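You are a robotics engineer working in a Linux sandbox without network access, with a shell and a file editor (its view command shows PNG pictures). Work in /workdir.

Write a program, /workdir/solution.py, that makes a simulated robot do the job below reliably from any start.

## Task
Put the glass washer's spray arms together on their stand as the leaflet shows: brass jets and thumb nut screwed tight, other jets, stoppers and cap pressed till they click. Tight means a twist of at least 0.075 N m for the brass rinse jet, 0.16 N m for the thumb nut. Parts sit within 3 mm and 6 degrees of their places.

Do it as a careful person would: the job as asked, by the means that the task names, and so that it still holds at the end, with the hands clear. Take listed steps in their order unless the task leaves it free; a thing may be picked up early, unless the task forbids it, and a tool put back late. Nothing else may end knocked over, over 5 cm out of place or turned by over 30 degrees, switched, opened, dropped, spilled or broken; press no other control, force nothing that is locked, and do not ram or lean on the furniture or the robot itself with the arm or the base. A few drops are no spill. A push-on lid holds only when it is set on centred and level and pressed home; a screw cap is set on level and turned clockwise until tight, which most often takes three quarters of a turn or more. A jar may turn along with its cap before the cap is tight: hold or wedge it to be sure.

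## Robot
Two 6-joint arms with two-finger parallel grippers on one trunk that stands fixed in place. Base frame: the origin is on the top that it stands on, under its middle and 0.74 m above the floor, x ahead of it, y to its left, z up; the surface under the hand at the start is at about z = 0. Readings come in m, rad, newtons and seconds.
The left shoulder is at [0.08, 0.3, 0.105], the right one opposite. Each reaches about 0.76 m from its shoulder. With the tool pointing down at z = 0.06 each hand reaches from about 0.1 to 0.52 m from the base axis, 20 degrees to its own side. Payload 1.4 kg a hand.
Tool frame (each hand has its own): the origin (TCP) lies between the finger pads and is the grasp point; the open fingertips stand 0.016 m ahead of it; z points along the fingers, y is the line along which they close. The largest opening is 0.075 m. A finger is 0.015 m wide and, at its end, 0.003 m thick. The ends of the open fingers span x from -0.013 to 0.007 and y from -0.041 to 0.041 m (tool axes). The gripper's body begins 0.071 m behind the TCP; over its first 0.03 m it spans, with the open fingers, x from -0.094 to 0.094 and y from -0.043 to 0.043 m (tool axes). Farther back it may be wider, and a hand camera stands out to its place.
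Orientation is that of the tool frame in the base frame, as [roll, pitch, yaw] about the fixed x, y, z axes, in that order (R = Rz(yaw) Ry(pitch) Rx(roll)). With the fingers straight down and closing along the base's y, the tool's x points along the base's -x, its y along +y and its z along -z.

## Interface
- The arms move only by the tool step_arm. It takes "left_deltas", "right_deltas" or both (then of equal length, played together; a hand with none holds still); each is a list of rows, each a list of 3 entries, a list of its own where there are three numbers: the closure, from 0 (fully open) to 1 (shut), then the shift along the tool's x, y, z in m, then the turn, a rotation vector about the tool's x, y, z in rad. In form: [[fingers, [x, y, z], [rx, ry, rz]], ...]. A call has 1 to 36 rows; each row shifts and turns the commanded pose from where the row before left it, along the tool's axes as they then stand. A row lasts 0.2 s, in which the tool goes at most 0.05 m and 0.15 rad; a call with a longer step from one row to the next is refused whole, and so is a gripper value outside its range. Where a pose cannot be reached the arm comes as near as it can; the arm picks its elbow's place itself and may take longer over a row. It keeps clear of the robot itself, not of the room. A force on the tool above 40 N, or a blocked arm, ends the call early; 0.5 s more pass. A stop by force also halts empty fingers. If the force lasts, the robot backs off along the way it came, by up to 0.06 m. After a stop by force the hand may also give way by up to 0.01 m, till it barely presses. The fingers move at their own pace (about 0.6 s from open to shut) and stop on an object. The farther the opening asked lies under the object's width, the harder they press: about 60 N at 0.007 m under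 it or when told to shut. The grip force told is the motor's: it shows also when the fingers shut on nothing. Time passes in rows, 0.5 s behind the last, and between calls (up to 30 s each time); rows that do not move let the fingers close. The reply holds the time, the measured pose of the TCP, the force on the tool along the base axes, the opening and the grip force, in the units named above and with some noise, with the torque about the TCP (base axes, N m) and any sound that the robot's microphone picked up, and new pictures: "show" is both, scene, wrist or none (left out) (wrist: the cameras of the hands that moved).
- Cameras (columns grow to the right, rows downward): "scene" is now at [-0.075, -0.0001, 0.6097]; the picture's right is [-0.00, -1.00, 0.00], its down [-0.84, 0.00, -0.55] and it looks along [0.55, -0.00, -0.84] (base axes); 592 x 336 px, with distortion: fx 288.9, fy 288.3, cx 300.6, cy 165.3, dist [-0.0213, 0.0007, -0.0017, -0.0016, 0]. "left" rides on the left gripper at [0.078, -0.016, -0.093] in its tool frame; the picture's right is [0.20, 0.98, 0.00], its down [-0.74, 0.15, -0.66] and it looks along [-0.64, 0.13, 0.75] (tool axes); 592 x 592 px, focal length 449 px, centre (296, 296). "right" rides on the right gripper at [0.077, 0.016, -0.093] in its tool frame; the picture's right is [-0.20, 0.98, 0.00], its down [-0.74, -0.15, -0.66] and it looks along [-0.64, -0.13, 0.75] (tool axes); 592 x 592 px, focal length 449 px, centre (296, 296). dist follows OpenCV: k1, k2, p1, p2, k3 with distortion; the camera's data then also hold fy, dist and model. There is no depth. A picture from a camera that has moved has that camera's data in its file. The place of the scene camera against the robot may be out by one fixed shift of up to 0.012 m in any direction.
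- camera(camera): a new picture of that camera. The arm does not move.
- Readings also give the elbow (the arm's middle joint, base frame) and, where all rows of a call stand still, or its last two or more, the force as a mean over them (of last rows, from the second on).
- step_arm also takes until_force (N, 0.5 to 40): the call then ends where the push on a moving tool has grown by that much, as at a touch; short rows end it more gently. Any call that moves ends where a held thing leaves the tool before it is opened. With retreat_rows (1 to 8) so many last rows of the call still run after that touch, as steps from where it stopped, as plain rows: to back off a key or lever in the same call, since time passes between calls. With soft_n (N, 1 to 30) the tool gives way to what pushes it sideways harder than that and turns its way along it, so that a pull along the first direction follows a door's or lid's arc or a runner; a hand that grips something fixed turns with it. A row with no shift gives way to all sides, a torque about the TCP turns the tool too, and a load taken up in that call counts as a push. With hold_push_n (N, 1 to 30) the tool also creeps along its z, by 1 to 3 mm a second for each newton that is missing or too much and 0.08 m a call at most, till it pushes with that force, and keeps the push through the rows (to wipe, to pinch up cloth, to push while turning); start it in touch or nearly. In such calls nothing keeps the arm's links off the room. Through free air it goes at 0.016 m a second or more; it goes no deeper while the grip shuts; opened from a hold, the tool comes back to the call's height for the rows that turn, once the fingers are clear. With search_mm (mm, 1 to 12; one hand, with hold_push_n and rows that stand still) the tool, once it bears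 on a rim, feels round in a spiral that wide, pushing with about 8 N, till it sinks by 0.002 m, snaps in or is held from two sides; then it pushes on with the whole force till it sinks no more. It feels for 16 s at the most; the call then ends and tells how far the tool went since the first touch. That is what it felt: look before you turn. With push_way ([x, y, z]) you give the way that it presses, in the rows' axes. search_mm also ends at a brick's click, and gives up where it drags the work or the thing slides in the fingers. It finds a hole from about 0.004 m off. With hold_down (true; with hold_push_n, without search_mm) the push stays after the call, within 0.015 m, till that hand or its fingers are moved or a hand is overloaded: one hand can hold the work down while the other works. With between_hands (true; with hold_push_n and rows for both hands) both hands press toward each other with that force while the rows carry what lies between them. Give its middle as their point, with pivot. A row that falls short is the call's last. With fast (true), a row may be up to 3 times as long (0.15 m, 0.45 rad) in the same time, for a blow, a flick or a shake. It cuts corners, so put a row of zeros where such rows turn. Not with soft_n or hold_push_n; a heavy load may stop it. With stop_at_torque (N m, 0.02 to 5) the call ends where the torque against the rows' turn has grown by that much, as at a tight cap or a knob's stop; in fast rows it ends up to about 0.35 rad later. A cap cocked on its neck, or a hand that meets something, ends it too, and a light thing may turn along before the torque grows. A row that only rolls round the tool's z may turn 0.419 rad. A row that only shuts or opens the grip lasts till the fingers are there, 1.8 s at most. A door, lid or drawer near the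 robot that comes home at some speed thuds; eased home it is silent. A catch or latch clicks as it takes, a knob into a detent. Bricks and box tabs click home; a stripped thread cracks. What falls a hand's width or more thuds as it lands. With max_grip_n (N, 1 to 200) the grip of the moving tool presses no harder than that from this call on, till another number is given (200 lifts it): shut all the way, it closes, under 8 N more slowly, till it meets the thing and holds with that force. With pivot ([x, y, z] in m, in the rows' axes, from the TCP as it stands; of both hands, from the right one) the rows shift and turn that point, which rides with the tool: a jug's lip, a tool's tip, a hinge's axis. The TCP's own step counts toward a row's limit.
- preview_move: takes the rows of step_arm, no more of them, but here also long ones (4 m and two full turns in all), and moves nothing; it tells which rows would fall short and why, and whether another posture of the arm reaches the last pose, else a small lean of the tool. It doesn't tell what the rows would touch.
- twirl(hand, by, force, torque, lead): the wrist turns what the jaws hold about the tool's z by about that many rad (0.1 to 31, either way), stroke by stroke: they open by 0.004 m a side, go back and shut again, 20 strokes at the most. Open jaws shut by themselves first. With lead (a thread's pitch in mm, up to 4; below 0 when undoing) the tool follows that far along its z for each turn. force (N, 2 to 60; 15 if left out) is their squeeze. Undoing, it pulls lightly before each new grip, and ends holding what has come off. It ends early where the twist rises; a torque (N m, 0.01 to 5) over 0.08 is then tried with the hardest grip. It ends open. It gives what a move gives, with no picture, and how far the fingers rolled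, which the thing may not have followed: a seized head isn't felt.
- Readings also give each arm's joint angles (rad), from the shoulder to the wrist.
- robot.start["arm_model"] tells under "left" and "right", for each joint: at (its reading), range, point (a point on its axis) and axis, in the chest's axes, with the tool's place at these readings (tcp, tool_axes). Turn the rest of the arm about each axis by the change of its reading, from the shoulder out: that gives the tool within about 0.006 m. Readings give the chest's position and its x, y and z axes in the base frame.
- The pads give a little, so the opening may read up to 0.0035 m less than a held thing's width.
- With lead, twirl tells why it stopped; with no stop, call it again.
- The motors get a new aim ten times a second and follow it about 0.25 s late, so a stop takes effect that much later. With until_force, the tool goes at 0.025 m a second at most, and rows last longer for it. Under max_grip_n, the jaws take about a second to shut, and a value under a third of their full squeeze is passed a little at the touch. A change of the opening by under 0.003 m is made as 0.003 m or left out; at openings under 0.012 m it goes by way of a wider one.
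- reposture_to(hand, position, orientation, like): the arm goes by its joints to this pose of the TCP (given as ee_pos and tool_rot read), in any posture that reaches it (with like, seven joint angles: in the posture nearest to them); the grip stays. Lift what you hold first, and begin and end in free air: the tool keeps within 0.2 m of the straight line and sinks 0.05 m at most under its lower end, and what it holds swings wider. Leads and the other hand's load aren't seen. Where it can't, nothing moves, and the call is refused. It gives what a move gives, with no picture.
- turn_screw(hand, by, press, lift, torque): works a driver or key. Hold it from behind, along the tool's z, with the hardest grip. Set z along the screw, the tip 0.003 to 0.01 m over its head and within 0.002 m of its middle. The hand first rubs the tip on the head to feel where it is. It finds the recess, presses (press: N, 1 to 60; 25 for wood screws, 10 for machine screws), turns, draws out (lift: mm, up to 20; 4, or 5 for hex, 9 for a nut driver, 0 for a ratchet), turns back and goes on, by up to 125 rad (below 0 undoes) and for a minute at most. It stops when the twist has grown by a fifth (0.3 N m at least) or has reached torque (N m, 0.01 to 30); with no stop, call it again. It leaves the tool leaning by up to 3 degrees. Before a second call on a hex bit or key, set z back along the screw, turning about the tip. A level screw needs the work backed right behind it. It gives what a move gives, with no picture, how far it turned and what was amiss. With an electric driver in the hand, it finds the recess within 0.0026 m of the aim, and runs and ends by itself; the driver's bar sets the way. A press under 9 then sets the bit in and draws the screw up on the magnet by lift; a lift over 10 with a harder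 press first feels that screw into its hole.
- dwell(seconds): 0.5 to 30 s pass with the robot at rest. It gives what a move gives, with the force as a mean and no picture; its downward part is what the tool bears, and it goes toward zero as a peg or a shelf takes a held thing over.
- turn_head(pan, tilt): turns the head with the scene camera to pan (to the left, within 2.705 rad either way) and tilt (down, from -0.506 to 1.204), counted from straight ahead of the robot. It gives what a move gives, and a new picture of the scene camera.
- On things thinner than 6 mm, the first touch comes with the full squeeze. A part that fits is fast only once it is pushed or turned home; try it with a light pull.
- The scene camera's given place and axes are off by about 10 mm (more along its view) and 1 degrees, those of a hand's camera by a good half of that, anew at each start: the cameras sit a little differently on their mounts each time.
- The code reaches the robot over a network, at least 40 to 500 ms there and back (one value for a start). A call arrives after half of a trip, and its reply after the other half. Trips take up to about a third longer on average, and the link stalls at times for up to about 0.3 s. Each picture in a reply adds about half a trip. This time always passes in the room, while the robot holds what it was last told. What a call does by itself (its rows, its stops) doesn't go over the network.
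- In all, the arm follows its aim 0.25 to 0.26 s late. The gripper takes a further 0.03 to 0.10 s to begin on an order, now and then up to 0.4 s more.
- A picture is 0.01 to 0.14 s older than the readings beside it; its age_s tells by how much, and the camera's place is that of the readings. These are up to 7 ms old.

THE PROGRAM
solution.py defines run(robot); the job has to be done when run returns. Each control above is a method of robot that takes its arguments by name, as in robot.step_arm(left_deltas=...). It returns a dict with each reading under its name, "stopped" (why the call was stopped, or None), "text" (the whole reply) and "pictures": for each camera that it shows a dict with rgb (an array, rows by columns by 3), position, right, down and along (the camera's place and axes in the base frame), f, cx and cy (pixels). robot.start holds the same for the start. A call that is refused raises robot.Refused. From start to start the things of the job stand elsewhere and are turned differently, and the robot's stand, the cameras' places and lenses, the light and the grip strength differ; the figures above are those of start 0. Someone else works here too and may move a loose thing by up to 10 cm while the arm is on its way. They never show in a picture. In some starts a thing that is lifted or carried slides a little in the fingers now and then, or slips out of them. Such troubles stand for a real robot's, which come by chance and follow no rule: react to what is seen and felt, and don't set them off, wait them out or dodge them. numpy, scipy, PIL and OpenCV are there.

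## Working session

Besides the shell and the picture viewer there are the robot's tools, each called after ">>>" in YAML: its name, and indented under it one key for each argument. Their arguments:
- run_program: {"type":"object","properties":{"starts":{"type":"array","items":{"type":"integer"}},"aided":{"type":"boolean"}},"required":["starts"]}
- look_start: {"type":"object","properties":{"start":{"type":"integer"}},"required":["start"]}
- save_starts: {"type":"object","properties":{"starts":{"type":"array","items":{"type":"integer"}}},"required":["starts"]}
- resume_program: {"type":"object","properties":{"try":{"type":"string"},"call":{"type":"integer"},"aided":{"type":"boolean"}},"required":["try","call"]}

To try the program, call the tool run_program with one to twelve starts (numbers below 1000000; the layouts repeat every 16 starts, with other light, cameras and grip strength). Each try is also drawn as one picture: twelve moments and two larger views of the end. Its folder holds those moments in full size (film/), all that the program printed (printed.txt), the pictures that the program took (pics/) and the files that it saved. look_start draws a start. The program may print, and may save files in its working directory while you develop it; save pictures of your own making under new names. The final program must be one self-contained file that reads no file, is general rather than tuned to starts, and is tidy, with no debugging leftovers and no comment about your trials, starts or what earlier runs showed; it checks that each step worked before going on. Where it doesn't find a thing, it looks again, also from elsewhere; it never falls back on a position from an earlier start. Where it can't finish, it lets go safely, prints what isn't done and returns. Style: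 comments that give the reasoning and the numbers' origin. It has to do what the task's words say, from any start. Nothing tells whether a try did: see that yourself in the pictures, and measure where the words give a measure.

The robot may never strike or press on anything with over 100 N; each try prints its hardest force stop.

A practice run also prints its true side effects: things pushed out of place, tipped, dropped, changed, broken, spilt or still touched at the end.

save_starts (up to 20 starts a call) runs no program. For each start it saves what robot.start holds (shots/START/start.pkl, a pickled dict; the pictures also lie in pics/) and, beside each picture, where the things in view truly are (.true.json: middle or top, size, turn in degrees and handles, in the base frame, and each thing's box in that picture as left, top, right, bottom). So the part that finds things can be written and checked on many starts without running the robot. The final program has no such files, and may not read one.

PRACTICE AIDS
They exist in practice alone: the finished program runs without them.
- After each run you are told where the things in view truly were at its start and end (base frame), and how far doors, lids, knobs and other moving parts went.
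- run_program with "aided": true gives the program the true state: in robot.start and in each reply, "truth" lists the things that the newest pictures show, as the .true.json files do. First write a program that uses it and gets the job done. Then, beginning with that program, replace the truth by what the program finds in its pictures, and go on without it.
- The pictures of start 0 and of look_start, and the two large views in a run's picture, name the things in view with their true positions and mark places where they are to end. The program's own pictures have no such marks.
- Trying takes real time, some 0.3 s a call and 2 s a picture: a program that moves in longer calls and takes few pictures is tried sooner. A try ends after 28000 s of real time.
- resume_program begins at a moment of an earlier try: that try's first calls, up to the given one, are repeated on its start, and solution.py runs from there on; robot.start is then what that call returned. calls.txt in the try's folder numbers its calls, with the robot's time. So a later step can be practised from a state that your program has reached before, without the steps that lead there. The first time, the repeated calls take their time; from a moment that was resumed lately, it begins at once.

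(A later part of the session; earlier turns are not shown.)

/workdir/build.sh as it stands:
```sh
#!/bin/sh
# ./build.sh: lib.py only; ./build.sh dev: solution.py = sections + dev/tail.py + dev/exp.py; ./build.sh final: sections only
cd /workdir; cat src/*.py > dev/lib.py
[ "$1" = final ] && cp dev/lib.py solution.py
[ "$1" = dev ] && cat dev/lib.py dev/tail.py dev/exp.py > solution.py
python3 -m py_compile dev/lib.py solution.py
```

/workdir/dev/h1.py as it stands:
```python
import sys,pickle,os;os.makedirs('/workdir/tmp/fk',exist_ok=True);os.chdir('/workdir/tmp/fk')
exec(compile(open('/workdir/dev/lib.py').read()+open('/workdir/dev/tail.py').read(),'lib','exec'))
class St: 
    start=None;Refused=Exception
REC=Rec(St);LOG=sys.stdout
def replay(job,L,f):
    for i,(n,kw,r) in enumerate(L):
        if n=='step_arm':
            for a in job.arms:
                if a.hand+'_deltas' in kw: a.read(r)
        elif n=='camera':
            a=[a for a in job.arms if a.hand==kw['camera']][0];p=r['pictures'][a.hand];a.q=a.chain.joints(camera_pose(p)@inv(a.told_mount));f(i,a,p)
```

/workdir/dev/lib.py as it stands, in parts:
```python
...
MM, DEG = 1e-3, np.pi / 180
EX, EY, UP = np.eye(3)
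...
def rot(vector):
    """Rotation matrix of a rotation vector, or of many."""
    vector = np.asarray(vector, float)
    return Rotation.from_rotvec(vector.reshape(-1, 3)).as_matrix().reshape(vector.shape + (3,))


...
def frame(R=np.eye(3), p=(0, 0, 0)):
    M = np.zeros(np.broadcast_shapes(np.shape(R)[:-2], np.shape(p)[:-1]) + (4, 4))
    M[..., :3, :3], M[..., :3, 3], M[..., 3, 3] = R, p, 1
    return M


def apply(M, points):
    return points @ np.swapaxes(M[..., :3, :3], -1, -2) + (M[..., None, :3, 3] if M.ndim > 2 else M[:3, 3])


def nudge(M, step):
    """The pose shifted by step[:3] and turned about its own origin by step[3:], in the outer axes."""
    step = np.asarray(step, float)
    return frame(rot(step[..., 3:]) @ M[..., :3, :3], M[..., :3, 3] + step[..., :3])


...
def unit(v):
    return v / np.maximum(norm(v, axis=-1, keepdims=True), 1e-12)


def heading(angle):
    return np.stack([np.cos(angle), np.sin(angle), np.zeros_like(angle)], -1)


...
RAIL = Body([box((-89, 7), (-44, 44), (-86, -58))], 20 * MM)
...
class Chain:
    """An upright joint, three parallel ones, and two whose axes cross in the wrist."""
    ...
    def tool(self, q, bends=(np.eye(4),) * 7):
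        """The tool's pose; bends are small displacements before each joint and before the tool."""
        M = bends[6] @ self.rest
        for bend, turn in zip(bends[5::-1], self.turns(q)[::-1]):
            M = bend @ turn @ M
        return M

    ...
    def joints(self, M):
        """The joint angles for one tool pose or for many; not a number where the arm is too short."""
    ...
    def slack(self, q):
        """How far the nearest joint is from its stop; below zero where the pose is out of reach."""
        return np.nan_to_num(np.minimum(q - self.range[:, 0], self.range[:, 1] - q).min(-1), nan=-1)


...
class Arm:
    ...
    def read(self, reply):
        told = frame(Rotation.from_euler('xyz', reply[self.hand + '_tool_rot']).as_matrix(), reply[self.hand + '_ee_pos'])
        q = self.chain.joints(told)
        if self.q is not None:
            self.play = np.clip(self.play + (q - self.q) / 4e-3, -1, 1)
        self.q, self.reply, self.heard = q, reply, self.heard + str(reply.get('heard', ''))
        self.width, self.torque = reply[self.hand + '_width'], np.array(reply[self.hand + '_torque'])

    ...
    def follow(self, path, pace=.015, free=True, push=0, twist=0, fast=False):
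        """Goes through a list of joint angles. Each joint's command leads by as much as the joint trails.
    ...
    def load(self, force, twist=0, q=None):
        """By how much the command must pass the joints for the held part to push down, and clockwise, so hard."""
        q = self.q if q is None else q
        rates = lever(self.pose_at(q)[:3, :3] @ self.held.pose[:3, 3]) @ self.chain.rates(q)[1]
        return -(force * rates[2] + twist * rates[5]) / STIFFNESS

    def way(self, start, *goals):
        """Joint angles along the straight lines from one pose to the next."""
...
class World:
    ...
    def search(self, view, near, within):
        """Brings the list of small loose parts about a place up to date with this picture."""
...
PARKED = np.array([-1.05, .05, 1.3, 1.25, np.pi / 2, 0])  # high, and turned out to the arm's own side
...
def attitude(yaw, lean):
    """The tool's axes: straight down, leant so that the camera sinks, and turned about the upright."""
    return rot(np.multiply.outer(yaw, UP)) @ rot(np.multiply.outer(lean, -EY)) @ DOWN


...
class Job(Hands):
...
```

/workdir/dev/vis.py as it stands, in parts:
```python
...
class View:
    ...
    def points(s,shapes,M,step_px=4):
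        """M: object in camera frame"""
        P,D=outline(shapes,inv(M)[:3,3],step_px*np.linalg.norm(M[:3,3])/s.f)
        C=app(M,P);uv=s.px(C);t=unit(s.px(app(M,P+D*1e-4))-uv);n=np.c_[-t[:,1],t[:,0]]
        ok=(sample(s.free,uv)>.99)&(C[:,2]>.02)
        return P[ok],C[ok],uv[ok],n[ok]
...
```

```bash
cd /workdir && cat dev/h5.py; cat > dev/k1.py <<'E'
exec(open('/workdir/dev/h1.py').read())
import glob
P=pickle.load(open('/workdir/runs/024_start0/probe.pkl','rb'));print(type(P),len(P),P[0])
for run,n in ('027_start4',21),('027_start0',511):
    s,L=pickle.load(open(f'/workdir/runs/{run}/log.pkl','rb'))
    name,kw,r=L[n-1];h='left' if 'left_deltas' in kw else 'right';c=Chain(s,h)
    r0=[x[2] for x in L[:n-1] if x[0]=='step_arm'][-1]
    M=frame(Rotation.from_euler('xyz',r0[h+'_tool_rot']).as_matrix(),r0[h+'_ee_pos'])
    for _,p,w in kw[h+'_deltas']:
        M=M@frame(rot(w),p);print(c.joints(M),'rail %.1f'%(1000*norm(apply(M,RAIL.middle)[:2]-c.points[0,:2])),apply(M,RAIL.middle)*1000,M[:3,3]*1000,M[:3,2])
    print(c.range)
    del L
E
python3 dev/k1.py
```

```text
exec(open('/workdir/dev/h1.py').read())
import re
job=load('/workdir/runs/023_start0/ck_233_screw_brass_jet.pkl');a=job.arms[0];c=a.chain
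o=pickle.load(open('/workdir/runs/024_start0/probe.pkl','rb'))
def pts(r,h): return Body([tube(r,0,h)],8*MM).dots+[.06,-.3,0]
for z,t,r,rs,P,text in o:
    m=re.search(r'\(row (\d+): ([^;]*)',text);k=int(m.group(1))-1 if m else len(rs)-1
    g=[a.gaps(P[k:k+1],.03,pts(*d),lambda p,m:0*p[...,0])[0][0]*1000 for d in ((52,200),(52,140),(52,70))]
    print(z,t,r,'r=%.3f'%rs[k],m and m.group(2)[:30],np.round(g),c.joints(P[k]).round(2))
<class 'list'> 35 (0.02, -25, 0, array([0.3 , 0.27, 0.24, 0.22, 0.21, 0.21, 0.2 , 0.2 , 0.19, 0.18, 0.18, 0.17, 0.17, 0.16, 0.15, 0.15, 0.14, 0.14, 0.13, 0.12, 0.12, 0.11, 0.11, 0.1 , 0.09, 0.09, 0.08, 0.08, 0.07, 0.06, 0.06, 0.05]), array([[[-0.87,  0.3 , -0.4 ,  0.35],
        [ 0.27,  0.96,  0.12, -0.39],
        [ 0.42, -0.  , -0.91,  0.02],
        [ 0.  ,  0.  ,  0.  ,  1.  ]],

       [[-0.87,  0.3 , -0.4 ,  0.32],
        [ 0.27,  0.96,  0.12, -0.38],
        [ 0.42, -0.  , -0.91,  0.02],
        [ 0.  ,  0.  ,  0.  ,  1.  ]],

       [[-0.87,  0.3 , -0.4 ,  0.29],
        [ 0.27,  0.96,  0.12, -0.37],
        [ 0.42, -0.  , -0.91,  0.02],
        [ 0.  ,  0.  ,  0.  ,  1.  ]],

       [[-0.87,  0.3 , -0.4 ,  0.27],
        [ 0.27,  0.96,  0.12, -0.36],
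        [ 0.42, -0.  , -0.91,  0.02],
        [ 0.  ,  0.  ,  0.  ,  1.  ]],

       [[-0.87,  0.3 , -0.4 ,  0.26],
        [ 0.27,  0.96,  0.12, -0.36],
        [ 0.42, -0.  , -0.91,  0.02],
        [ 0.  ,  0.  ,  0.  ,  1.  ]],

       [[-0.87,  0.3 , -0.4 ,  0.26],
        [ 0.27,  0.96,  0.12, -0.36],
        [ 0.42, -0.  , -0.91,  0.02],
        [ 0.  ,  0.  ,  0.  ,  1.  ]],

       [[-0.87,  0.3 , -0.4 ,  0.25],
        [ 0.27,  0.96,  0.12, -0.36],
        [ 0.42, -0.  , -0.91,  0.02],
        [ 0.  ,  0.  ,  0.  ,  1.  ]],

       [[-0.87,  0.3 , -0.4 ,  0.25],
        [ 0.27,  0.96,  0.12, -0.36],
        [ 0.42, -0.  , -0.91,  0.02],
        [ 0.  ,  0.  ,  0.  ,  1.  ]],

       [[-0.87,  0.3 , -0.4 ,  0.24],
        [ 0.27,  0.96,  0.12, -0.36],
        [ 0.42, -0.  , -0.91,  0.02],
        [ 0.  ,  0.  ,  0.  ,  1.  ]],

       [[-0.87,  0.3 , -0.4 ,  0.24],
        [ 0.27,  0.96,  0.12, -0.35],
        [ 0.42, -0.  , -0.91,  0.02],
        [ 0.  ,  0.  ,  0.  ,  1.  ]],

       [[-0.87,  0.3 , -0.4 ,  0.23],
        [ 0.27,  0.96,  0.12, -0.35],
        [ 0.42, -0.  , -0.91,  0.02],
        [ 0.  ,  0.  ,  0.  ,  1.  ]],

       [[-0.87,  0.3 , -0.4 ,  0.22],
        [ 0.27,  0.96,  0.12, -0.35],
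        [ 0.42, -0.  , -0.91,  0.02],
        [ 0.  ,  0.  ,  0.  ,  1.  ]],

       [[-0.87,  0.3 , -0.4 ,  0.22],
        [ 0.27,  0.96,  0.12, -0.35],
        [ 0.42, -0.  , -0.91,  0.02],
        [ 0.  ,  0.  ,  0.  ,  1.  ]],

       [[-0.87,  0.3 , -0.4 ,  0.21],
        [ 0.27,  0.96,  0.12, -0.35],
        [ 0.42, -0.  , -0.91,  0.02],
        [ 0.  ,  0.  ,  0.  ,  1.  ]],

       [[-0.87,  0.3 , -0.4 ,  0.21],
        [ 0.27,  0.96,  0.12, -0.35],
        [ 0.42, -0.  , -0.91,  0.02],
        [ 0.  ,  0.  ,  0.  ,  1.  ]],

       [[-0.87,  0.3 , -0.4 ,  0.2 ],
        [ 0.27,  0.96,  0.12, -0.34],
        [ 0.42, -0.  , -0.91,  0.02],
        [ 0.  ,  0.  ,  0.  ,  1.  ]],

       [[-0.87,  0.3 , -0.4 ,  0.2 ],
        [ 0.27,  0.96,  0.12, -0.34],
        [ 0.42, -0.  , -0.91,  0.02],
        [ 0.  ,  0.  ,  0.  ,  1.  ]],

       [[-0.87,  0.3 , -0.4 ,  0.19],
        [ 0.27,  0.96,  0.12, -0.34],
        [ 0.42, -0.  , -0.91,  0.02],
        [ 0.  ,  0.  ,  0.  ,  1.  ]],

       [[-0.87,  0.3 , -0.4 ,  0.18],
        [ 0.27,  0.96,  0.12, -0.34],
        [ 0.42, -0.  , -0.91,  0.02],
        [ 0.  ,  0.  ,  0.  ,  1.  ]],

       [[-0.87,  0.3 , -0.4 ,  0.18],
        [ 0.27,  0.96,  0.12, -0.34],
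        [ 0.42, -0.  , -0.91,  0.02],
        [ 0.  ,  0.  ,  0.  ,  1.  ]],

       [[-0.87,  0.3 , -0.4 ,  0.17],
        [ 0.27,  0.96,  0.12, -0.33],
        [ 0.42, -0.  , -0.91,  0.02],
        [ 0.  ,  0.  ,  0.  ,  1.  ]],

       [[-0.87,  0.3 , -0.4 ,  0.17],
        [ 0.27,  0.96,  0.12, -0.33],
        [ 0.42, -0.  , -0.91,  0.02],
        [ 0.  ,  0.  ,  0.  ,  1.  ]],

       [[-0.87,  0.3 , -0.4 ,  0.16],
        [ 0.27,  0.96,  0.12, -0.33],
        [ 0.42, -0.  , -0.91,  0.02],
        [ 0.  ,  0.  ,  0.  ,  1.  ]],

       [[-0.87,  0.3 , -0.4 ,  0.16],
        [ 0.27,  0.96,  0.12, -0.33],
        [ 0.42, -0.  , -0.91,  0.02],
        [ 0.  ,  0.  ,  0.  ,  1.  ]],

       [[-0.87,  0.3 , -0.4 ,  0.15],
        [ 0.27,  0.96,  0.12, -0.33],
        [ 0.42, -0.  , -0.91,  0.02],
        [ 0.  ,  0.  ,  0.  ,  1.  ]],

       [[-0.87,  0.3 , -0.4 ,  0.14],
        [ 0.27,  0.96,  0.12, -0.33],
        [ 0.42, -0.  , -0.91,  0.02],
        [ 0.  ,  0.  ,  0.  ,  1.  ]],

       [[-0.87,  0.3 , -0.4 ,  0.14],
        [ 0.27,  0.96,  0.12, -0.32],
        [ 0.42, -0.  , -0.91,  0.02],
        [ 0.  ,  0.  ,  0.  ,  1.  ]],

       [[-0.87,  0.3 , -0.4 ,  0.13],
        [ 0.27,  0.96,  0.12, -0.32],
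        [ 0.42, -0.  , -0.91,  0.02],
        [ 0.  ,  0.  ,  0.  ,  1.  ]],

       [[-0.87,  0.3 , -0.4 ,  0.13],
        [ 0.27,  0.96,  0.12, -0.32],
        [ 0.42, -0.  , -0.91,  0.02],
        [ 0.  ,  0.  ,  0.  ,  1.  ]],

       [[-0.87,  0.3 , -0.4 ,  0.12],
        [ 0.27,  0.96,  0.12, -0.32],
        [ 0.42, -0.  , -0.91,  0.02],
        [ 0.  ,  0.  ,  0.  ,  1.  ]],

       [[-0.87,  0.3 , -0.4 ,  0.12],
        [ 0.27,  0.96,  0.12, -0.32],
        [ 0.42, -0.  , -0.91,  0.02],
        [ 0.  ,  0.  ,  0.  ,  1.  ]],

       [[-0.87,  0.3 , -0.4 ,  0.11],
        [ 0.27,  0.96,  0.12, -0.32],
        [ 0.42, -0.  , -0.91,  0.02],
        [ 0.  ,  0.  ,  0.  ,  1.  ]]]), "right hand would fall short: row 23, 24, 25, 26, 27, 28, 29, 30, 31, 32 (row 23: the arm would meet the robot's body; short by 0.005 m and 0.0 rad; no clear posture reaches the last pose from here)")
[ 1.19 -0.07  2.38  1.22  1.88 -0.6 ] rail 161.8 [147.18 163.7   96.94] [167.74 230.84  52.95] [ 0.15  0.45 -0.88]
[ 1.2  -0.07  2.39  1.21  1.89 -0.61] rail 161.5 [146.57 163.64  95.47] [168.53 230.23  51.34] [ 0.16  0.44 -0.88]
[ 1.22 -0.08  2.41  1.19  1.9  -0.63] rail 159.9 [143.97 163.86  92.48] [168.88 229.34  48.26] [ 0.18  0.44 -0.88]
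[ 1.24 -0.09  2.43  1.17  1.9  -0.66] rail 157.4 [140.16 164.46  89.19] [168.34 228.62  44.99] [ 0.2   0.43 -0.88]
[ 1.27 -0.09  2.45  1.15  1.91 -0.68] rail 154.7 [136.24 165.29  86.13] [167.42 228.08  41.97] [ 0.22  0.42 -0.88]
[ 1.3  -0.1   2.47  1.13  1.92 -0.7 ] rail 152.0 [132.39 166.27  83.08] [166.51 227.55  38.97] [ 0.24  0.41 -0.88]
[ 1.33 -0.11  2.49  1.11  1.92 -0.72] rail 149.6 [128.63 167.    79.66] [165.51 226.6   35.47] [ 0.26  0.4  -0.88]
[ 1.35 -0.09  2.51  1.07  1.9  -0.71] rail 147.5 [123.54 166.83  71.11] [160.02 226.33  26.46] [ 0.25  0.4  -0.89]
[ 1.35 -0.07  2.53  1.04  1.9  -0.7 ] rail 147.1 [123.03 167.01  64.43] [158.95 226.92  19.88] [ 0.24  0.4  -0.88]
[ 1.35 -0.06  2.53  1.05  1.9  -0.7 ] rail 145.2 [122.55 168.91  64.25] [158.37 229.37  20.36] [ 0.24  0.41 -0.88]
[ 1.35 -0.06  2.53  1.05  1.9  -0.7 ] rail 145.2 [122.55 168.91  64.25] [158.37 229.37  20.36] [ 0.24  0.41 -0.88]
[ 1.35 -0.06  2.53  1.05  1.9  -0.7 ] rail 145.2 [122.55 168.91  64.25] [158.37 229.37  20.36] [ 0.24  0.41 -0.88]
[ 1.34 -0.07  2.52  1.06  1.91 -0.71] rail 147.9 [124.77 167.02  68.  ] [161.33 226.98  24.04] [ 0.25  0.4  -0.88]
[[-2.58  3.02]
 [-1.54  2.06]
 [ 0.03  3.05]
 [-1.54  1.54]
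 [ 0.03  3.11]
 [-2.06  2.06]]
[-1.34 -0.38  2.48  1.08  1.22  0.36] rail 157.7 [ 127.95 -442.16  115.88] [ 155.52 -393.42   54.81] [ 0.32  0.12 -0.94]
[-1.35 -0.37  2.49  1.07  1.2   0.35] rail 158.4 [ 128.4  -442.68  112.96] [ 157.2  -393.5    52.82] [ 0.34  0.12 -0.93]
[-1.38 -0.34  2.51  1.04  1.17  0.33] rail 158.5 [ 127.1  -443.41  106.18] [ 158.49 -393.38   48.06] [ 0.37  0.14 -0.92]
[-1.41 -0.31  2.53  1.01  1.14  0.31] rail 158.3 [ 123.67 -444.68   97.6 ] [ 157.69 -394.2    41.39] [ 0.4   0.15 -0.9 ]
[-1.44 -0.28  2.56  0.97  1.16  0.3 ] rail 158.2 [ 118.82 -446.65   87.59] [ 152.64 -396.81   30.7 ] [ 0.39  0.14 -0.91]
[-1.44 -0.27  2.58  0.92  1.17  0.31] rail 158.2 [ 117.88 -446.98   78.61] [ 151.33 -397.51   21.18] [ 0.38  0.14 -0.92]
[-1.44 -0.25  2.6   0.9   1.17  0.31] rail 156.2 [ 117.5 -445.    73.4] [ 150.87 -394.85   16.52] [ 0.38  0.15 -0.91]
[-1.44 -0.25  2.6   0.91  1.17  0.31] rail 154.2 [ 117.2  -443.01   72.76] [ 150.49 -392.16   16.45] [ 0.37  0.16 -0.91]
[-1.44 -0.25  2.6   0.91  1.17  0.31] rail 154.2 [ 117.2  -443.01   72.76] [ 150.49 -392.16   16.45] [ 0.37  0.16 -0.91]
[-1.44 -0.25  2.6   0.91  1.17  0.31] rail 154.2 [ 117.2  -443.01   72.76] [ 150.49 -392.16   16.45] [ 0.37  0.16 -0.91]
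[-1.43 -0.26  2.59  0.92  1.16  0.32] rail 156.4 [ 119.17 -444.6    76.72] [ 153.24 -394.13   20.54] [ 0.38  0.15 -0.91]
[[-2.58  3.02]
 [-1.54  2.06]
 [ 0.03  3.05]
 [-1.54  1.54]
 [ 0.03  3.11]
 [-2.06  2.06]]
```

```bash
cd /workdir && cat > dev/k1.py <<'E'
exec(open('/workdir/dev/h1.py').read())
import glob,re
o=pickle.load(open('/workdir/runs/024_start0/probe.pkl','rb'));s=pickle.load(open('/workdir/shots/0/start.pkl','rb'));c=Chain(s,'right')
D=[]
for z,t,r,rs,P,text in o:
    m=re.search(r'\(row (\d+): ([^;]*); short by ([\d.]+)',text)
    if not m: print(z,t,r,'ok');continue
    k=int(m.group(1))-1;q=c.joints(P[k])
    print(z,t,r,'r=%.3f'%rs[k],m.group(2)[:30],m.group(3),q,'tcp %.0f rail %.0f'%(1000*norm(P[k][:2,3]-c.points[0,:2]),1000*norm(apply(P[k],RAIL.middle)[:2]-c.points[0,:2])))
print(c.points,c.wrist,c.rest)
E
python3 dev/k1.py; grep -h "robot's body" runs/*/log.txt runs/*/printed.txt 2>/dev/null | cut -c1-160 | head
```

```text
0.02 -25 0 r=0.106 the arm would meet the robot's 0.005 [-0.3   0.09  2.35  1.14  1.57 -0.  ] tcp 106 rail 174
0.02 -25 -50 r=0.070 the arm would meet the robot's 0.008 [-0.5  -0.11  2.52  1.16  1.66  0.69] tcp 70 rail 128
0.02 -25 50 r=0.076 the arm would meet the robot's 0.004 [-0.11 -0.09  2.49  1.16  1.49 -0.7 ] tcp 76 rail 134
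0.02 -25 -95 r=0.094 the arm would meet the robot's 0.007 [-0.57 -0.16  2.49  1.23  1.68  1.42] tcp 94 rail 128
0.02 -25 95 r=0.094 the arm would meet the robot's 0.006 [-0.03 -0.16  2.49  1.23  1.46 -1.42] tcp 94 rail 128
0.02 0 0 r=0.160 the arm would meet the robot's 0.004 [-0.3  -0.17  2.41  0.9   1.57 -0.  ] tcp 160 rail 201
0.02 0 -50 r=0.100 the arm would meet the robot's 0.009 [-0.56 -0.51  2.62  1.03  1.57  0.62] tcp 100 rail 130
0.02 0 50 r=0.112 the arm would meet the robot's 0.007 [-0.06 -0.45  2.59  1.    1.57 -0.64] tcp 112 rail 142
0.02 0 -95 r=0.130 the arm would meet the robot's 0.003 [-0.63 -0.5   2.62  1.02  1.57  1.32] tcp 130 rail 133
0.02 0 95 r=0.124 the arm would meet the robot's 0.006 [ 0.05 -0.53  2.63  1.04  1.57 -1.31] tcp 124 rail 127
0.02 25 0 r=0.196 the arm would meet the robot's 0.005 [-0.3  -0.49  2.63  0.57  1.57 -0.  ] tcp 196 rail 203
0.02 25 -50 r=0.124 the arm would meet the robot's 0.004 [-0.7  -0.95  2.79  0.9   1.4   0.51] tcp 124 rail 122
0.02 25 50 r=0.154 the arm would meet the robot's 0.007 [-0.   -0.77  2.76  0.74  1.7  -0.6 ] tcp 154 rail 151
0.02 25 -95 r=0.148 the arm would meet the robot's 0.005 [-0.83 -0.93  2.84  0.85  1.35  1.17] tcp 148 rail 121
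0.02 25 95 r=0.130 the arm would meet the robot's 0.008 [ 0.36 -1.03  2.85  0.97  1.83 -1.04] tcp 130 rail 105
0.07 0 0 r=0.130 the arm would meet the robot's 0.007 [-0.3  -0.37  2.34  1.17  1.57 -0.  ] tcp 130 rail 171
0.07 0 -50 r=0.100 the arm would meet the robot's 0.009 [-0.56 -0.55  2.44  1.25  1.57  0.62] tcp 100 rail 130
0.07 0 50 r=0.106 the arm would meet the robot's 0.004 [-0.05 -0.53  2.43  1.24  1.57 -0.63] tcp 106 rail 136
0.07 0 -95 r=0.118 the arm would meet the robot's 0.009 [-0.67 -0.6   2.46  1.28  1.57  1.29] tcp 118 rail 121
0.07 0 95 r=0.118 the arm would meet the robot's 0.006 [ 0.07 -0.6   2.46  1.28  1.57 -1.29] tcp 118 rail 121
0.07 25 0 r=0.196 the arm would meet the robot's 0.004 [-0.3  -0.54  2.45  0.8   1.57 -0.  ] tcp 196 rail 203
0.07 25 -50 r=0.130 the arm would meet the robot's 0.006 [-0.68 -0.91  2.59  1.05  1.41  0.53] tcp 130 rail 127
0.07 25 50 r=0.130 the arm would meet the robot's 0.006 [ 0.08 -0.91  2.59  1.05  1.73 -0.53] tcp 130 rail 127
0.07 25 -95 r=0.154 the arm would meet the robot's 0.003 [-0.8  -0.91  2.64  1.02  1.37  1.2 ] tcp 154 rail 127
0.07 25 95 r=0.148 the arm would meet the robot's 0.006 [ 0.23 -0.93  2.64  1.05  1.79 -1.17] tcp 148 rail 121
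0.13 0 0 ok
0.13 0 -50 r=0.094 the arm would meet the robot's 0.007 [-0.57 -0.57  2.21  1.5   1.57  0.6 ] tcp 94 rail 124
0.13 0 50 r=0.094 the arm would meet the robot's 0.007 [-0.03 -0.57  2.21  1.5   1.57 -0.6 ] tcp 94 rail 124
0.13 0 -95 ok
0.13 0 95 ok
0.13 25 0 r=0.106 the arm would meet the robot's 0.006 [-0.3  -0.91  2.32  1.3   1.57  0.  ] tcp 106 rail 113
0.13 25 -50 r=0.094 the arm would meet the robot's 0.009 [-0.9  -0.96  2.34  1.39  1.33  0.32] tcp 94 rail 93
0.13 25 50 r=0.094 the arm would meet the robot's 0.008 [ 0.3  -0.96  2.34  1.39  1.81 -0.32] tcp 94 rail 93
0.13 25 -95 r=0.106 the arm would meet the robot's 0.008 [-1.24 -0.97  2.39  1.45  1.22  0.77] tcp 106 rail 83
0.13 25 95 r=0.106 the arm would meet the robot's 0.008 [ 0.64 -0.97  2.39  1.45  1.92 -0.77] tcp 106 rail 83
[[ 0.06 -0.3   0.06]
 [ 0.07 -0.32  0.1 ]
 [ 0.12 -0.41  0.35]
 [ 0.23 -0.63  0.36]
 [ 0.25 -0.66  0.28]
 [ 0.23 -0.63  0.25]] [ 0.23 -0.63  0.28] [[-1.    0.02 -0.01  0.19]
 [ 0.02  1.    0.   -0.63]
 [ 0.01  0.   -1.    0.12]
 [ 0.    0.    0.    1.  ]]
[375 950s c73]   >> right hand out of reach, approached as far as the arm can row 8 (row 8: the arm would meet the robot's body; short by 0.008 m and 0.017 rad)
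[511 1433s c241]   >> right hand out of reach, approached as far as the arm can row 6 (row 6: the arm would meet the robot's body; short by 0.01 m and 0.017 rad
[21 88s c33]   >> left hand out of reach, approached as far as the arm can row 9 (row 9: the arm would meet the robot's body; short by 0.007 m and 0.017 rad)
```

```bash
cd /workdir && cat > dev/k1.py <<'E'
exec(open('/workdir/dev/h1.py').read())
import glob,re
o=pickle.load(open('/workdir/runs/024_start0/probe.pkl','rb'));s=pickle.load(open('/workdir/shots/0/start.pkl','rb'));c=Chain(s,'right')
D=[];N=[]
for z,t,r,rs,P,text in o:
    m=re.search(r'\(row (\d+): ([^;]*); short by ([\d.]+)',text)
    if m: k=int(m.group(1))-1;D.append(nudge(P[k],np.r_[unit(P[k-1][:3,3]-P[k][:3,3])*float(m.group(3))*.5,0,0,0]));N.append((z,t,r))
mir=np.diag([1,-1,1,1.])
for run,n,row in ('027_start4',21,9),('027_start0',511,6):
    s,L=pickle.load(open(f'/workdir/runs/{run}/log.pkl','rb'))
    name,kw,r=L[n-1];h='left' if 'left_deltas' in kw else 'right'
    M=frame(Rotation.from_euler('xyz',r[h+'_tool_rot']).as_matrix(),r[h+'_ee_pos'])
    D.append(mir@M@mir if h=='left' else M);N.append(run);del L
D=np.array(D);pickle.dump((D,N),open('/workdir/tmp/foot.pkl','wb'))
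for M,n in zip(D,N):
    cam=apply(M,np.array([.081,.016,-.105]))*1000;rail=apply(M,RAIL.middle)*1000
    print(n,'cam %.0f z %.0f'%(norm(cam[:2]-[60,-300]),cam[2]),cam[:2]-[60,-300],'rail %.0f z %.0f'%(norm(rail[:2]-[60,-300]),rail[2]))
E
python3 dev/k1.py
```

```text
(0.02, -25, 0) cam 81 z 149 [80.64 -8.  ] rail 176 z 68
(0.02, -25, -50) cam 110 z 132 [100.    44.98] rail 132 z 74
(0.02, -25, 50) cam 82 z 142 [ 45.92 -68.19] rail 136 z 74
(0.02, -25, -95) cam 181 z 105 [178.89  27.87] rail 131 z 87
(0.02, -25, 95) cam 156 z 119 [ 103.11 -117.62] rail 131 z 87
(0.02, 0, 0) cam 83 z 125 [82.11 -8.45] rail 203 z 92
(0.02, 0, -50) cam 97 z 125 [83.18 50.19] rail 134 z 92
(0.02, 0, 50) cam 73 z 125 [ 33.59 -64.38] rail 145 z 92
(0.02, 0, -95) cam 174 z 125 [171.03  30.3 ] rail 134 z 92
(0.02, 0, 95) cam 144 z 125 [  88.59 -113.13] rail 130 z 92
(0.02, 25, 0) cam 82 z 81 [81.84 -8.37] rail 205 z 103
(0.02, 25, -50) cam 86 z 98 [64.89 55.84] rail 123 z 96
(0.02, 25, 50) cam 75 z 88 [ 37.08 -65.46] rail 154 z 96
(0.02, 25, -95) cam 150 z 125 [144.73  38.43] rail 124 z 84
(0.02, 25, 95) cam 116 z 111 [  53.68 -102.33] rail 108 z 84
(0.07, 0, 0) cam 55 z 175 [54.88 -0.03] rail 174 z 142
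(0.07, 0, -50) cam 97 z 175 [83.18 50.19] rail 134 z 142
(0.07, 0, 50) cam 68 z 175 [ 26.43 -62.16] rail 138 z 142
(0.07, 0, -95) cam 166 z 175 [162.43  32.96] rail 126 z 142
(0.07, 0, 95) cam 139 z 175 [  82.85 -111.35] rail 124 z 142
(0.07, 25, 0) cam 82 z 131 [81.36 -8.22] rail 205 z 153
(0.07, 25, -50) cam 90 z 148 [71.58 53.78] rail 130 z 146
(0.07, 25, 50) cam 60 z 138 [ 13.68 -58.22] rail 130 z 146
(0.07, 25, -95) cam 154 z 175 [149.51  36.96] rail 128 z 134
(0.07, 25, 95) cam 128 z 161 [  69.92 -107.35] rail 124 z 134
(0.13, 0, -50) cam 93 z 235 [76.49 52.25] rail 128 z 202
(0.13, 0, 50) cam 61 z 235 [ 16.4  -59.06] rail 128 z 202
(0.13, 25, 0) cam 18 z 191 [-3.67 18.08] rail 116 z 213
(0.13, 25, -50) cam 75 z 208 [38.62 63.97] rail 97 z 206
(0.13, 25, 50) cam 52 z 198 [-19.76 -47.87] rail 97 z 206
(0.13, 25, -95) cam 117 z 235 [106.04  50.4 ] rail 86 z 194
(0.13, 25, 95) cam 100 z 221 [ 30.75 -95.24] rail 87 z 194
027_start4 cam 109 z 162 [98.32 46.6 ] rail 150 z 76
027_start0 cam 89 z 154 [ 80.41 -37.39] rail 159 z 93
```

```bash
cd /workdir && cat > dev/k2.py <<'E'
exec(open('/workdir/dev/h1.py').read())
from scipy.optimize import least_squares
D,N=pickle.load(open('/workdir/tmp/foot.pkl','rb'));D=D.copy();D[:,:3,3]*=1000
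def dist(p,cx,h,box):
    P=apply(D,p[None,:3])[:,0];r=norm(P[:,:2]-[cx,-300],axis=1)
    return np.hypot(np.maximum(r-box,0),np.maximum(P[:,2]-h,0))+box-p[3]
def f(x,n): return np.array([dist(x[3+4*i:7+4*i],*x[:3]) for i in range(n)])
rng=np.random.default_rng(0)
for n in 2,3:
  best=[]
  for t in range(60):
    x0=np.r_[60,rng.uniform(100,200),rng.uniform(0,60),np.array([[81,16,-105,82],[-40,0,-72,135],[0,0,rng.uniform(-150,0),100]])[:n].ravel()+rng.normal(0,12,4*n)]
    r=least_squares(lambda x:np.r_[f(x,n).min(0)[:-2],(x[0]-60)/5,(x-x0)/100],x0);best.append((r.cost,r.x))
  for c,x in sorted(best,key=lambda b:b[0])[:3]: print(n,'%.0f'%c,x.round());print(f(x,n).min(0).round(),f(x,n).argmin(0))
E
python3 dev/k2.py
```

```text
2 0 [  60.  201.  129.  100.   11. -114.  129.  -20.   -2.  -71.  129.]
[ 0. -0. -0. -0. -0.  0. -0.  0.  0.  0.  0. -0.  0. -0. -0.  0. -0. -0. -0. -0.  0. -0. -0. -0. -0.  0.  0.  0. -0. -0. -0. -0.  0.  0.] [0 1 1 1 1 0 1 0 1 1 0 1 0 1 1 0 1 1 1 1 0 1 1 1 1 1 1 0 1 1 1 1 0 0]
2 0 [  60.  192.  129.   78.   14. -118.  129.  -24.   -2.  -58.  129.]
[ 0. -0. -0. -0. -0.  0. -0.  0.  0.  0.  0. -0.  0. -0. -0.  0. -0. -0. -0. -0.  0. -0. -0.  0. -0. -0. -0.  0. -0. -0. -0. -0.  0.  0.] [0 1 1 1 1 0 1 0 1 1 0 1 0 1 1 0 1 1 1 1 0 1 1 1 1 1 1 1 1 1 1 1 0 0]
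2 0 [  60.  196.  120.   55.   43. -103.  120.  -22.  -11.  -62.  120.]
[-0. -0. -0. -0.  0. -0. -0. -0.  0. -0. -0. -0. -0. -0. -0. -0. -0. -0. -0. -0. -0. -0. -0. -0. -0. -0.  0.  0. -0. -0. -0. -0. -0.  2.] [0 1 0 1 0 0 1 0 1 0 0 1 0 1 1 0 1 0 1 0 0 1 0 1 0 1 1 1 1 0 1 1 0 0]
3 0 [  60.  194.  112.   70.   49. -124.  112.  -20.   -0.  -35.  112.    8.  -20. -107.  112.]
[-0. -0. -0.  0.  0. -0. -0. -0.  0.  0. -0. -0. -0. -0. -0.  0. -0.  0. -0.  0. -0. -0. -0. -0. -0. -0. -0.  0. -0. -0. -0. -0. -0. -0.] [0 1 1 1 1 0 2 0 2 0 0 0 0 2 0 0 2 0 2 0 0 2 0 2 0 1 1 1 1 1 1 1 0 2]
3 0 [  60.  197.  110.   84.   15. -107.  110.  -38.  -24.  -74.  110.    3.   18.  -67.  110.]
[ 0.  0. -0.  0.  0.  0.  0. -0.  0.  0.  0. -0.  0. -0. -0.  0.  0. -0. -0. -0.  0.  0. -0. -0. -0.  0.  0. -0. -0. -0. -0. -0.  0.  0.] [0 0 2 1 2 0 0 2 1 2 0 1 0 1 2 0 0 2 1 2 0 0 2 1 2 2 2 2 2 2 1 2 0 0]
3 0 [  60.  183.  130.   86.   29.  -94.  130.  -22.   -3.  -53.  130.    3.    2. -115.  103.]
[ 0. -0. -0. -0. -0.  0. -0.  0. -0.  0.  0. -0.  0. -0. -0.  0. -0. -0. -0. -0.  0. -0. -0.  0.  0.  0.  0.  0.  0.  0. -0. -0.  0.  0.] [0 1 1 1 1 0 1 0 1 1 0 1 0 1 1 0 1 1 1 1 0 1 1 1 0 1 1 0 1 0 1 1 0 0]
```

```bash
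cd /workdir && cat > dev/k2.py <<'E'
exec(open('/workdir/dev/h1.py').read())
from scipy.optimize import least_squares
D,N=pickle.load(open('/workdir/tmp/foot.pkl','rb'));D=D.copy();D[:,:3,3]*=1000
def dist(p,cx,h,box):
    P=apply(D,p[None,:3])[:,0];r=norm(P[:,:2]-[cx,-300],axis=1)-box;z=P[:,2]-h
    return np.hypot(np.maximum(r,0),np.maximum(z,0))+np.minimum(np.maximum(r,z),0)+box-p[3]
def f(x,n): return np.array([dist(x[3+4*i:7+4*i],*x[:3]) for i in range(n)])
rng=np.random.default_rng(0)
for n in 2,3:
  best=[]
  for t in range(60):
    x0=np.r_[60,rng.uniform(100,200),rng.uniform(0,60),np.array([[81,16,-105,82],[-40,0,-72,135],[0,0,rng.uniform(-150,0),100]])[:n].ravel()+rng.normal(0,12,4*n)]
    r=least_squares(lambda x:np.r_[f(x,n).min(0)[:-2],(x[0]-60)/5,(x-x0)/100],x0);best.append((r.cost,r.x))
  for c,x in sorted(best,key=lambda b:b[0])[:2]: print(n,'%.0f'%c,x.round());print(f(x,n).min(0).round().astype(int),f(x,n).argmin(0))
E
python3 dev/k2.py
```

```text
2 259 [ 66. 188. 117. 129.  55. -70.  67. -32.  -3. -61. 119.]
[  0  -5  -1  -2   2  -8   1   0   6   6   3  -5  -1   0 -12   1   1   2  -3   0   3   2   0   4   4   1   1   1   3   5  -7  -5  24  28] [0 1 0 1 1 0 1 0 1 1 0 1 0 1 1 0 1 0 1 1 0 1 0 1 1 1 1 0 1 1 1 1 1 1]
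2 259 [ 66. 188. 117. 129.  55. -70.  67. -32.  -3. -61. 119.]
[  0  -5  -1  -2   2  -8   1   0   6   6   3  -5  -1   0 -12   1   1   2  -3   0   3   2   0   4   4   1   1   1   3   5  -7  -5  24  28] [0 1 0 1 1 0 1 0 1 1 0 1 0 1 1 0 1 0 1 1 0 1 0 1 1 1 1 0 1 1 1 1 1 1]
3 165 [  92.  174.   61.   70.   12. -104.   61. -468.  -50.  -43.  471.   22.    4.  -25.   50.]
[-2 -5 -1  0 -1  1  4  2  0  2  0 -5  4  0 -1  0  4  0  0  1 -1 -2 -5  1  3  7  5 -2 -2 -3  0 -5 16  4] [0 2 2 1 1 0 0 0 1 1 0 0 0 1 1 0 0 0 1 1 0 0 0 1 1 2 2 2 2 2 1 1 1 0]
3 191 [ 106.  201.   82.   67.   23. -103.   51.    7.   73.  -62.   29.  -21.  -12.  -66.   75.]
[ -3  -2   0   2   1   1   0   0   6   0   0  -6   1  -1  -2   2   0   0  -2  -2   0   0  -1   4   2   2   2   4  -3   5 -10   0  16  14] [0 2 1 2 1 0 2 0 2 1 0 2 0 2 2 0 2 1 2 1 0 2 0 2 1 2 2 2 2 2 2 2 0 0]
```

```bash
cd /workdir && cat > dev/exp.py <<'E'
def experiment(robot):
    import re
    job=Job(robot)
    for arm in job.arms:
        high=arm.angles-[0,.3,0,0,0,0];arm.follow(np.vstack([np.linspace(arm.angles,high,8),np.linspace(high,PARKED,30)]),.04)
    arm=job.arms[0];c=arm.chain;rng=np.random.default_rng(1);out=[]
    arm.follow(np.linspace(arm.angles,[-.4,.05,1.3,1.25,np.pi/2,0],10),.04)
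    while len(out)<330:
        az=rng.uniform(-1.9,1.35);z=rng.choice([.012,.012,.03,.06]);rs=np.arange(.24,.05,-.007)
        R=attitude(rng.uniform(-np.pi,np.pi),rng.uniform(-35,50)*DEG)
        P=frame(R,c.points[0]*[1,1,0]+rs[:,None]*heading(az)+z*UP);q=c.joints(P);ok=np.cumprod(c.slack(q)>.01)>0
        if ok.sum()<14: continue
        P=P[ok];way=np.vstack([c.tool(np.linspace(arm.command,q[0],8))[:-1],P]);S=inv(way[:-1])@way[1:]
        try: text=robot.preview_move(right_deltas=[arm.row(s) for s in S])['text']
        except robot.Refused as e: text='REFUSED '+str(e)
        out.append((way[1:],text))
    pickle.dump(out,open('probe.pkl','wb'))
E
./build.sh dev
```

```text
(no output)
```

>>> run_program:
  starts: [0]

```text
start 0: the program ran to its end; ended at 74 s after 333 calls; force stops 0; side effects: none; picture: runs/028_start0/film.png
truly, at the start (base frame, m): spray arm stand middle [0.325, -0.105, 0.074], turned -90.0 degrees; bearing ring middle [0.277, 0.379, 0.013], turned -76.0 degrees; bearing ring middle [0.333, 0.191, 0.013], turned 28.0 degrees; bearing ring middle [0.369, 0.134, 0.013], turned 164.0 degrees; spacer sleeve middle [0.447, 0.262, 0.019], turned -85.0 degrees; wash arm middle [0.325, 0.335, 0.032], turned 0.0 degrees; rinse arm middle [0.268, 0.22, 0.021], turned 103.0 degrees; drive jet middle [0.314, -0.539, 0.009], turned 84.0 degrees; wash jet middle [0.423, -0.502, 0.017], turned 110.0 degrees; wash jet middle [0.459, -0.37, 0.017], turned -27.0 degrees; wash jet middle [0.253, -0.375, 0.017], turned 70.0 degrees; wash jet middle [0.267, -0.321, 0.017], turned 116.0 degrees; drive jet middle [0.272, -0.451, 0.017], turned -96.0 degrees; end stopper middle [0.364, -0.47, 0.019], turned -178.0 degrees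; end stopper middle [0.428, -0.424, 0.019], turned 156.0 degrees; brass rinse jet middle [0.269, -0.41, 0.017], turned -9.0 degrees
truly, at the end (base frame, m): spray arm stand middle [0.325, -0.105, 0.074], turned -90.0 degrees; bearing ring middle [0.277, 0.379, 0.013], turned -76.0 degrees; bearing ring middle [0.333, 0.191, 0.013], turned 28.0 degrees; bearing ring middle [0.369, 0.134, 0.013], turned 164.0 degrees; spacer sleeve middle [0.447, 0.262, 0.019], turned -85.0 degrees; wash arm middle [0.325, 0.335, 0.032], turned 0.0 degrees; rinse arm middle [0.268, 0.22, 0.021], turned 103.0 degrees; drive jet middle [0.314, -0.539, 0.009], turned 84.0 degrees; wash jet middle [0.423, -0.502, 0.017], turned 110.0 degrees; wash jet middle [0.459, -0.37, 0.017], turned -27.0 degrees; wash jet middle [0.253, -0.375, 0.017], turned 70.0 degrees; wash jet middle [0.267, -0.321, 0.017], turned 116.0 degrees; drive jet middle [0.272, -0.451, 0.017], turned -96.0 degrees; end stopper middle [0.364, -0.47, 0.019], turned -178.0 degrees; end stopper middle [0.428, -0.424, 0.019], turned 156.0 degrees; brass rinse jet middle [0.269, -0.41, 0.017], turned -9.0 degrees
```

```bash
cd /workdir && cat > dev/k3.py <<'E'
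exec(open('/workdir/dev/h1.py').read())
import re,collections
o=pickle.load(open('/workdir/runs/028_start0/probe.pkl','rb'));s=pickle.load(open('/workdir/shots/0/start.pkl','rb'));c=Chain(s,'right')
B=[];OK=[];cnt=collections.Counter()
for P,text in o:
    m=re.search(r'\(row (\d+): ([^;]*); short by ([\d.]+)',text)
    cnt[m.group(2)[:40] if m else text[:40]]+=1
    k=int(m.group(1))-1 if m else len(P)
    OK+=list(P[6:k])
    if m and 'body' in m.group(2) and k>7: B.append(nudge(P[k],np.r_[unit(P[k-1][:3,3]-P[k][:3,3])*.0035,0,0,0]))
print(cnt,len(B),len(OK));B=np.array(B);OK=np.array(OK);pickle.dump((B,OK),open('/workdir/tmp/foot2.pkl','wb'))
im=np.full((900,1500,3),255,np.uint8)
for j,p in enumerate([(81,16,-105),(-41,0,-72),(0,0,0)]):
    def px(M): q=apply(M,np.array(p)*MM)*1000;return (int(250+j*500-(q[1]+300)),int(350-q[0])),(int(250+j*500+np.hypot(q[0]-60,q[1]+300)-150),int(850-q[2]))
    for M in OK:
        for u in px(M): cv2.circle(im,u,1,(0,200,0),-1)
    for M in B:
        for u in px(M): cv2.circle(im,u,2,(0,0,255),-1)
    cv2.circle(im,(250+j*500,290),52,(0,0,0),1);cv2.circle(im,(250+j*500,290),82 if j==0 else 135,(200,0,0),1)
cv2.imwrite('/workdir/tmp/m1.png',im)
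E
python3 dev/k3.py
```

```text
Counter({"the arm would meet the robot's body": 325, 'every row is in reach': 5}) 320 4619
```

View /workdir/tmp/m1.png

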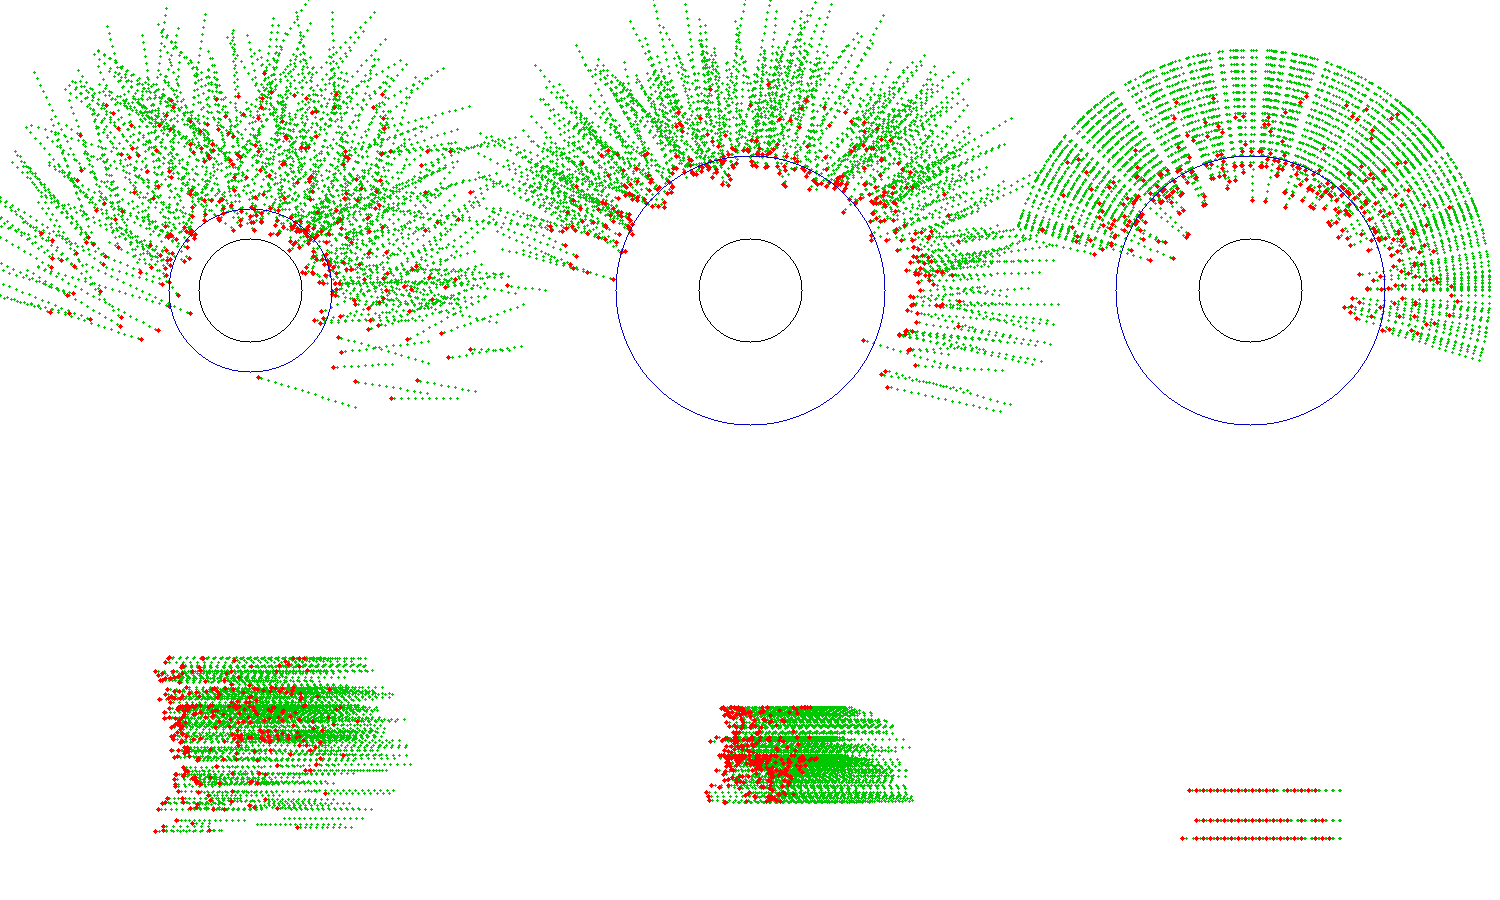

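```bash
cd /workdir && cat > dev/k4.py <<'E'
exec(open('/workdir/dev/h1.py').read())
from scipy.optimize import least_squares
B,OK=pickle.load(open('/workdir/tmp/foot2.pkl','rb'));D,N=pickle.load(open('/workdir/tmp/foot.pkl','rb'))
B=np.vstack([B,D]);B[:,:3,3]*=1000;B[:,:3,3]-=[60,-300,0]
def sd(P,b):
    d=np.stack([P[...,0]-b[0],np.maximum(P[...,1]-b[1],-b[2]-P[...,1]),P[...,2]-b[3]],-1)
    return norm(np.maximum(d,0),axis=-1)+np.minimum(d.max(-1),0)
def f(x,n,m):
    S=x[4*m:].reshape(n,4);P=apply(B,S[:,:3])
    return np.array([sd(P,x[4*j:4*j+4])-S[:,3] for j in range(m)]).transpose(1,0,2).reshape(len(B),-1)
rng=np.random.default_rng(0)
for n,m in (2,1),(3,1),(4,1),(3,2),(4,2):
  best=[]
  for t in range(12):
    x0=np.r_[np.array([[20,20,20,150],[20,150,40,60]])[:m].ravel(),np.array([[81,16,-105,50],[-40,0,-72,100],[0,0,-10,60],[-44,0,-150,70]])[:n].ravel()];x0=x0+rng.normal(0,15,len(x0))
    r=least_squares(lambda x:np.r_[f(x,n,m).min(1),(x-x0)/20],x0,loss='soft_l1',f_scale=4,max_nfev=60);best.append((r.cost,r.x))
  for c,x in sorted(best,key=lambda b:b[0])[:2]: e=f(x,n,m);print(n,m,'%.0f'%c,x.round().astype(int),'sd %.1f'%e.min(1).std(),np.percentile(e.min(1),[1,5,95,99]).round(),e.min(1)[-2:].round(),np.bincount(e.argmin(1)))
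E
python3 dev/k4.py
```

```text
2 1 9426 [-21  11  13  88  86  15 -90  90 -32   2 -60 149] sd 12.5 [-30. -18.  19.  29.] [-5.  2.] [109 245]
2 1 9427 [-22  10  12  88  86  15 -90  91 -31   2 -60 150] sd 12.5 [-30. -18.  19.  29.] [-5.  2.] [107 247]
3 1 9131 [-20  14  16  94  91  14 -97  83 -35   1 -67 146 -10  18 -25 122] sd 12.4 [-29. -18.  19.  29.] [-4.  3.] [ 90 196  68]
3 1 9135 [-21  12  15  90  90  15 -95  86 -32   2 -63 148  32  24  -3  81] sd 12.4 [-29. -19.  19.  28.] [-4.  2.] [ 92 236  26]
4 1 8874 [ -21   13   15   94   92   13  -97   83  -33   -5  -63  142   -7   18  -26  122  -43   20 -116  138] sd 12.2 [-32. -18.  19.  27.] [-3.  4.] [ 89 130  79  56]
4 1 8947 [ -21   13   15   90   93   14  -94   83  -33    1  -65  148    4   21  -18  109   -8  156 -254  115] sd 12.1 [-29. -19.  18.  26.] [-4.  3.] [ 85 219  45   5]
3 2 5092 [ 17   9  17 123   6  72  69  36  92  16 -91  51 -34   1 -65 109  -7  30  -1  57] sd 8.4 [-26. -16.  11.  16.] [-17.  -3.] [ 71  98   7  31 116  31]
3 2 5098 [ 17   9  16 122   6  72  68  36  92  17 -91  52 -34   1 -65 109  -6  30   1  57] sd 8.4 [-26. -16.  11.  16.] [-17.  -3.] [ 70  98   7  32 117  30]
4 2 4725 [ 15   9  14 119   3  68  66  33  92  16 -91  55 -30   0 -62 110  -6  34   2  58 -79  48 -52  63] sd 8.1 [-28. -15.  10.  15.] [-13.  -4.] [ 68  95   7   6  32 105  27  14]
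4 2 5099 [  16    8   16  122    5   72   68   36   92   17  -91   52  -34    1  -65  110   -6   30   -1   58  -80  -13 -152   31] sd 8.4 [-26. -16.  11.  16.] [-17.  -3.] [ 70  98   7   0  32 116  31]
```

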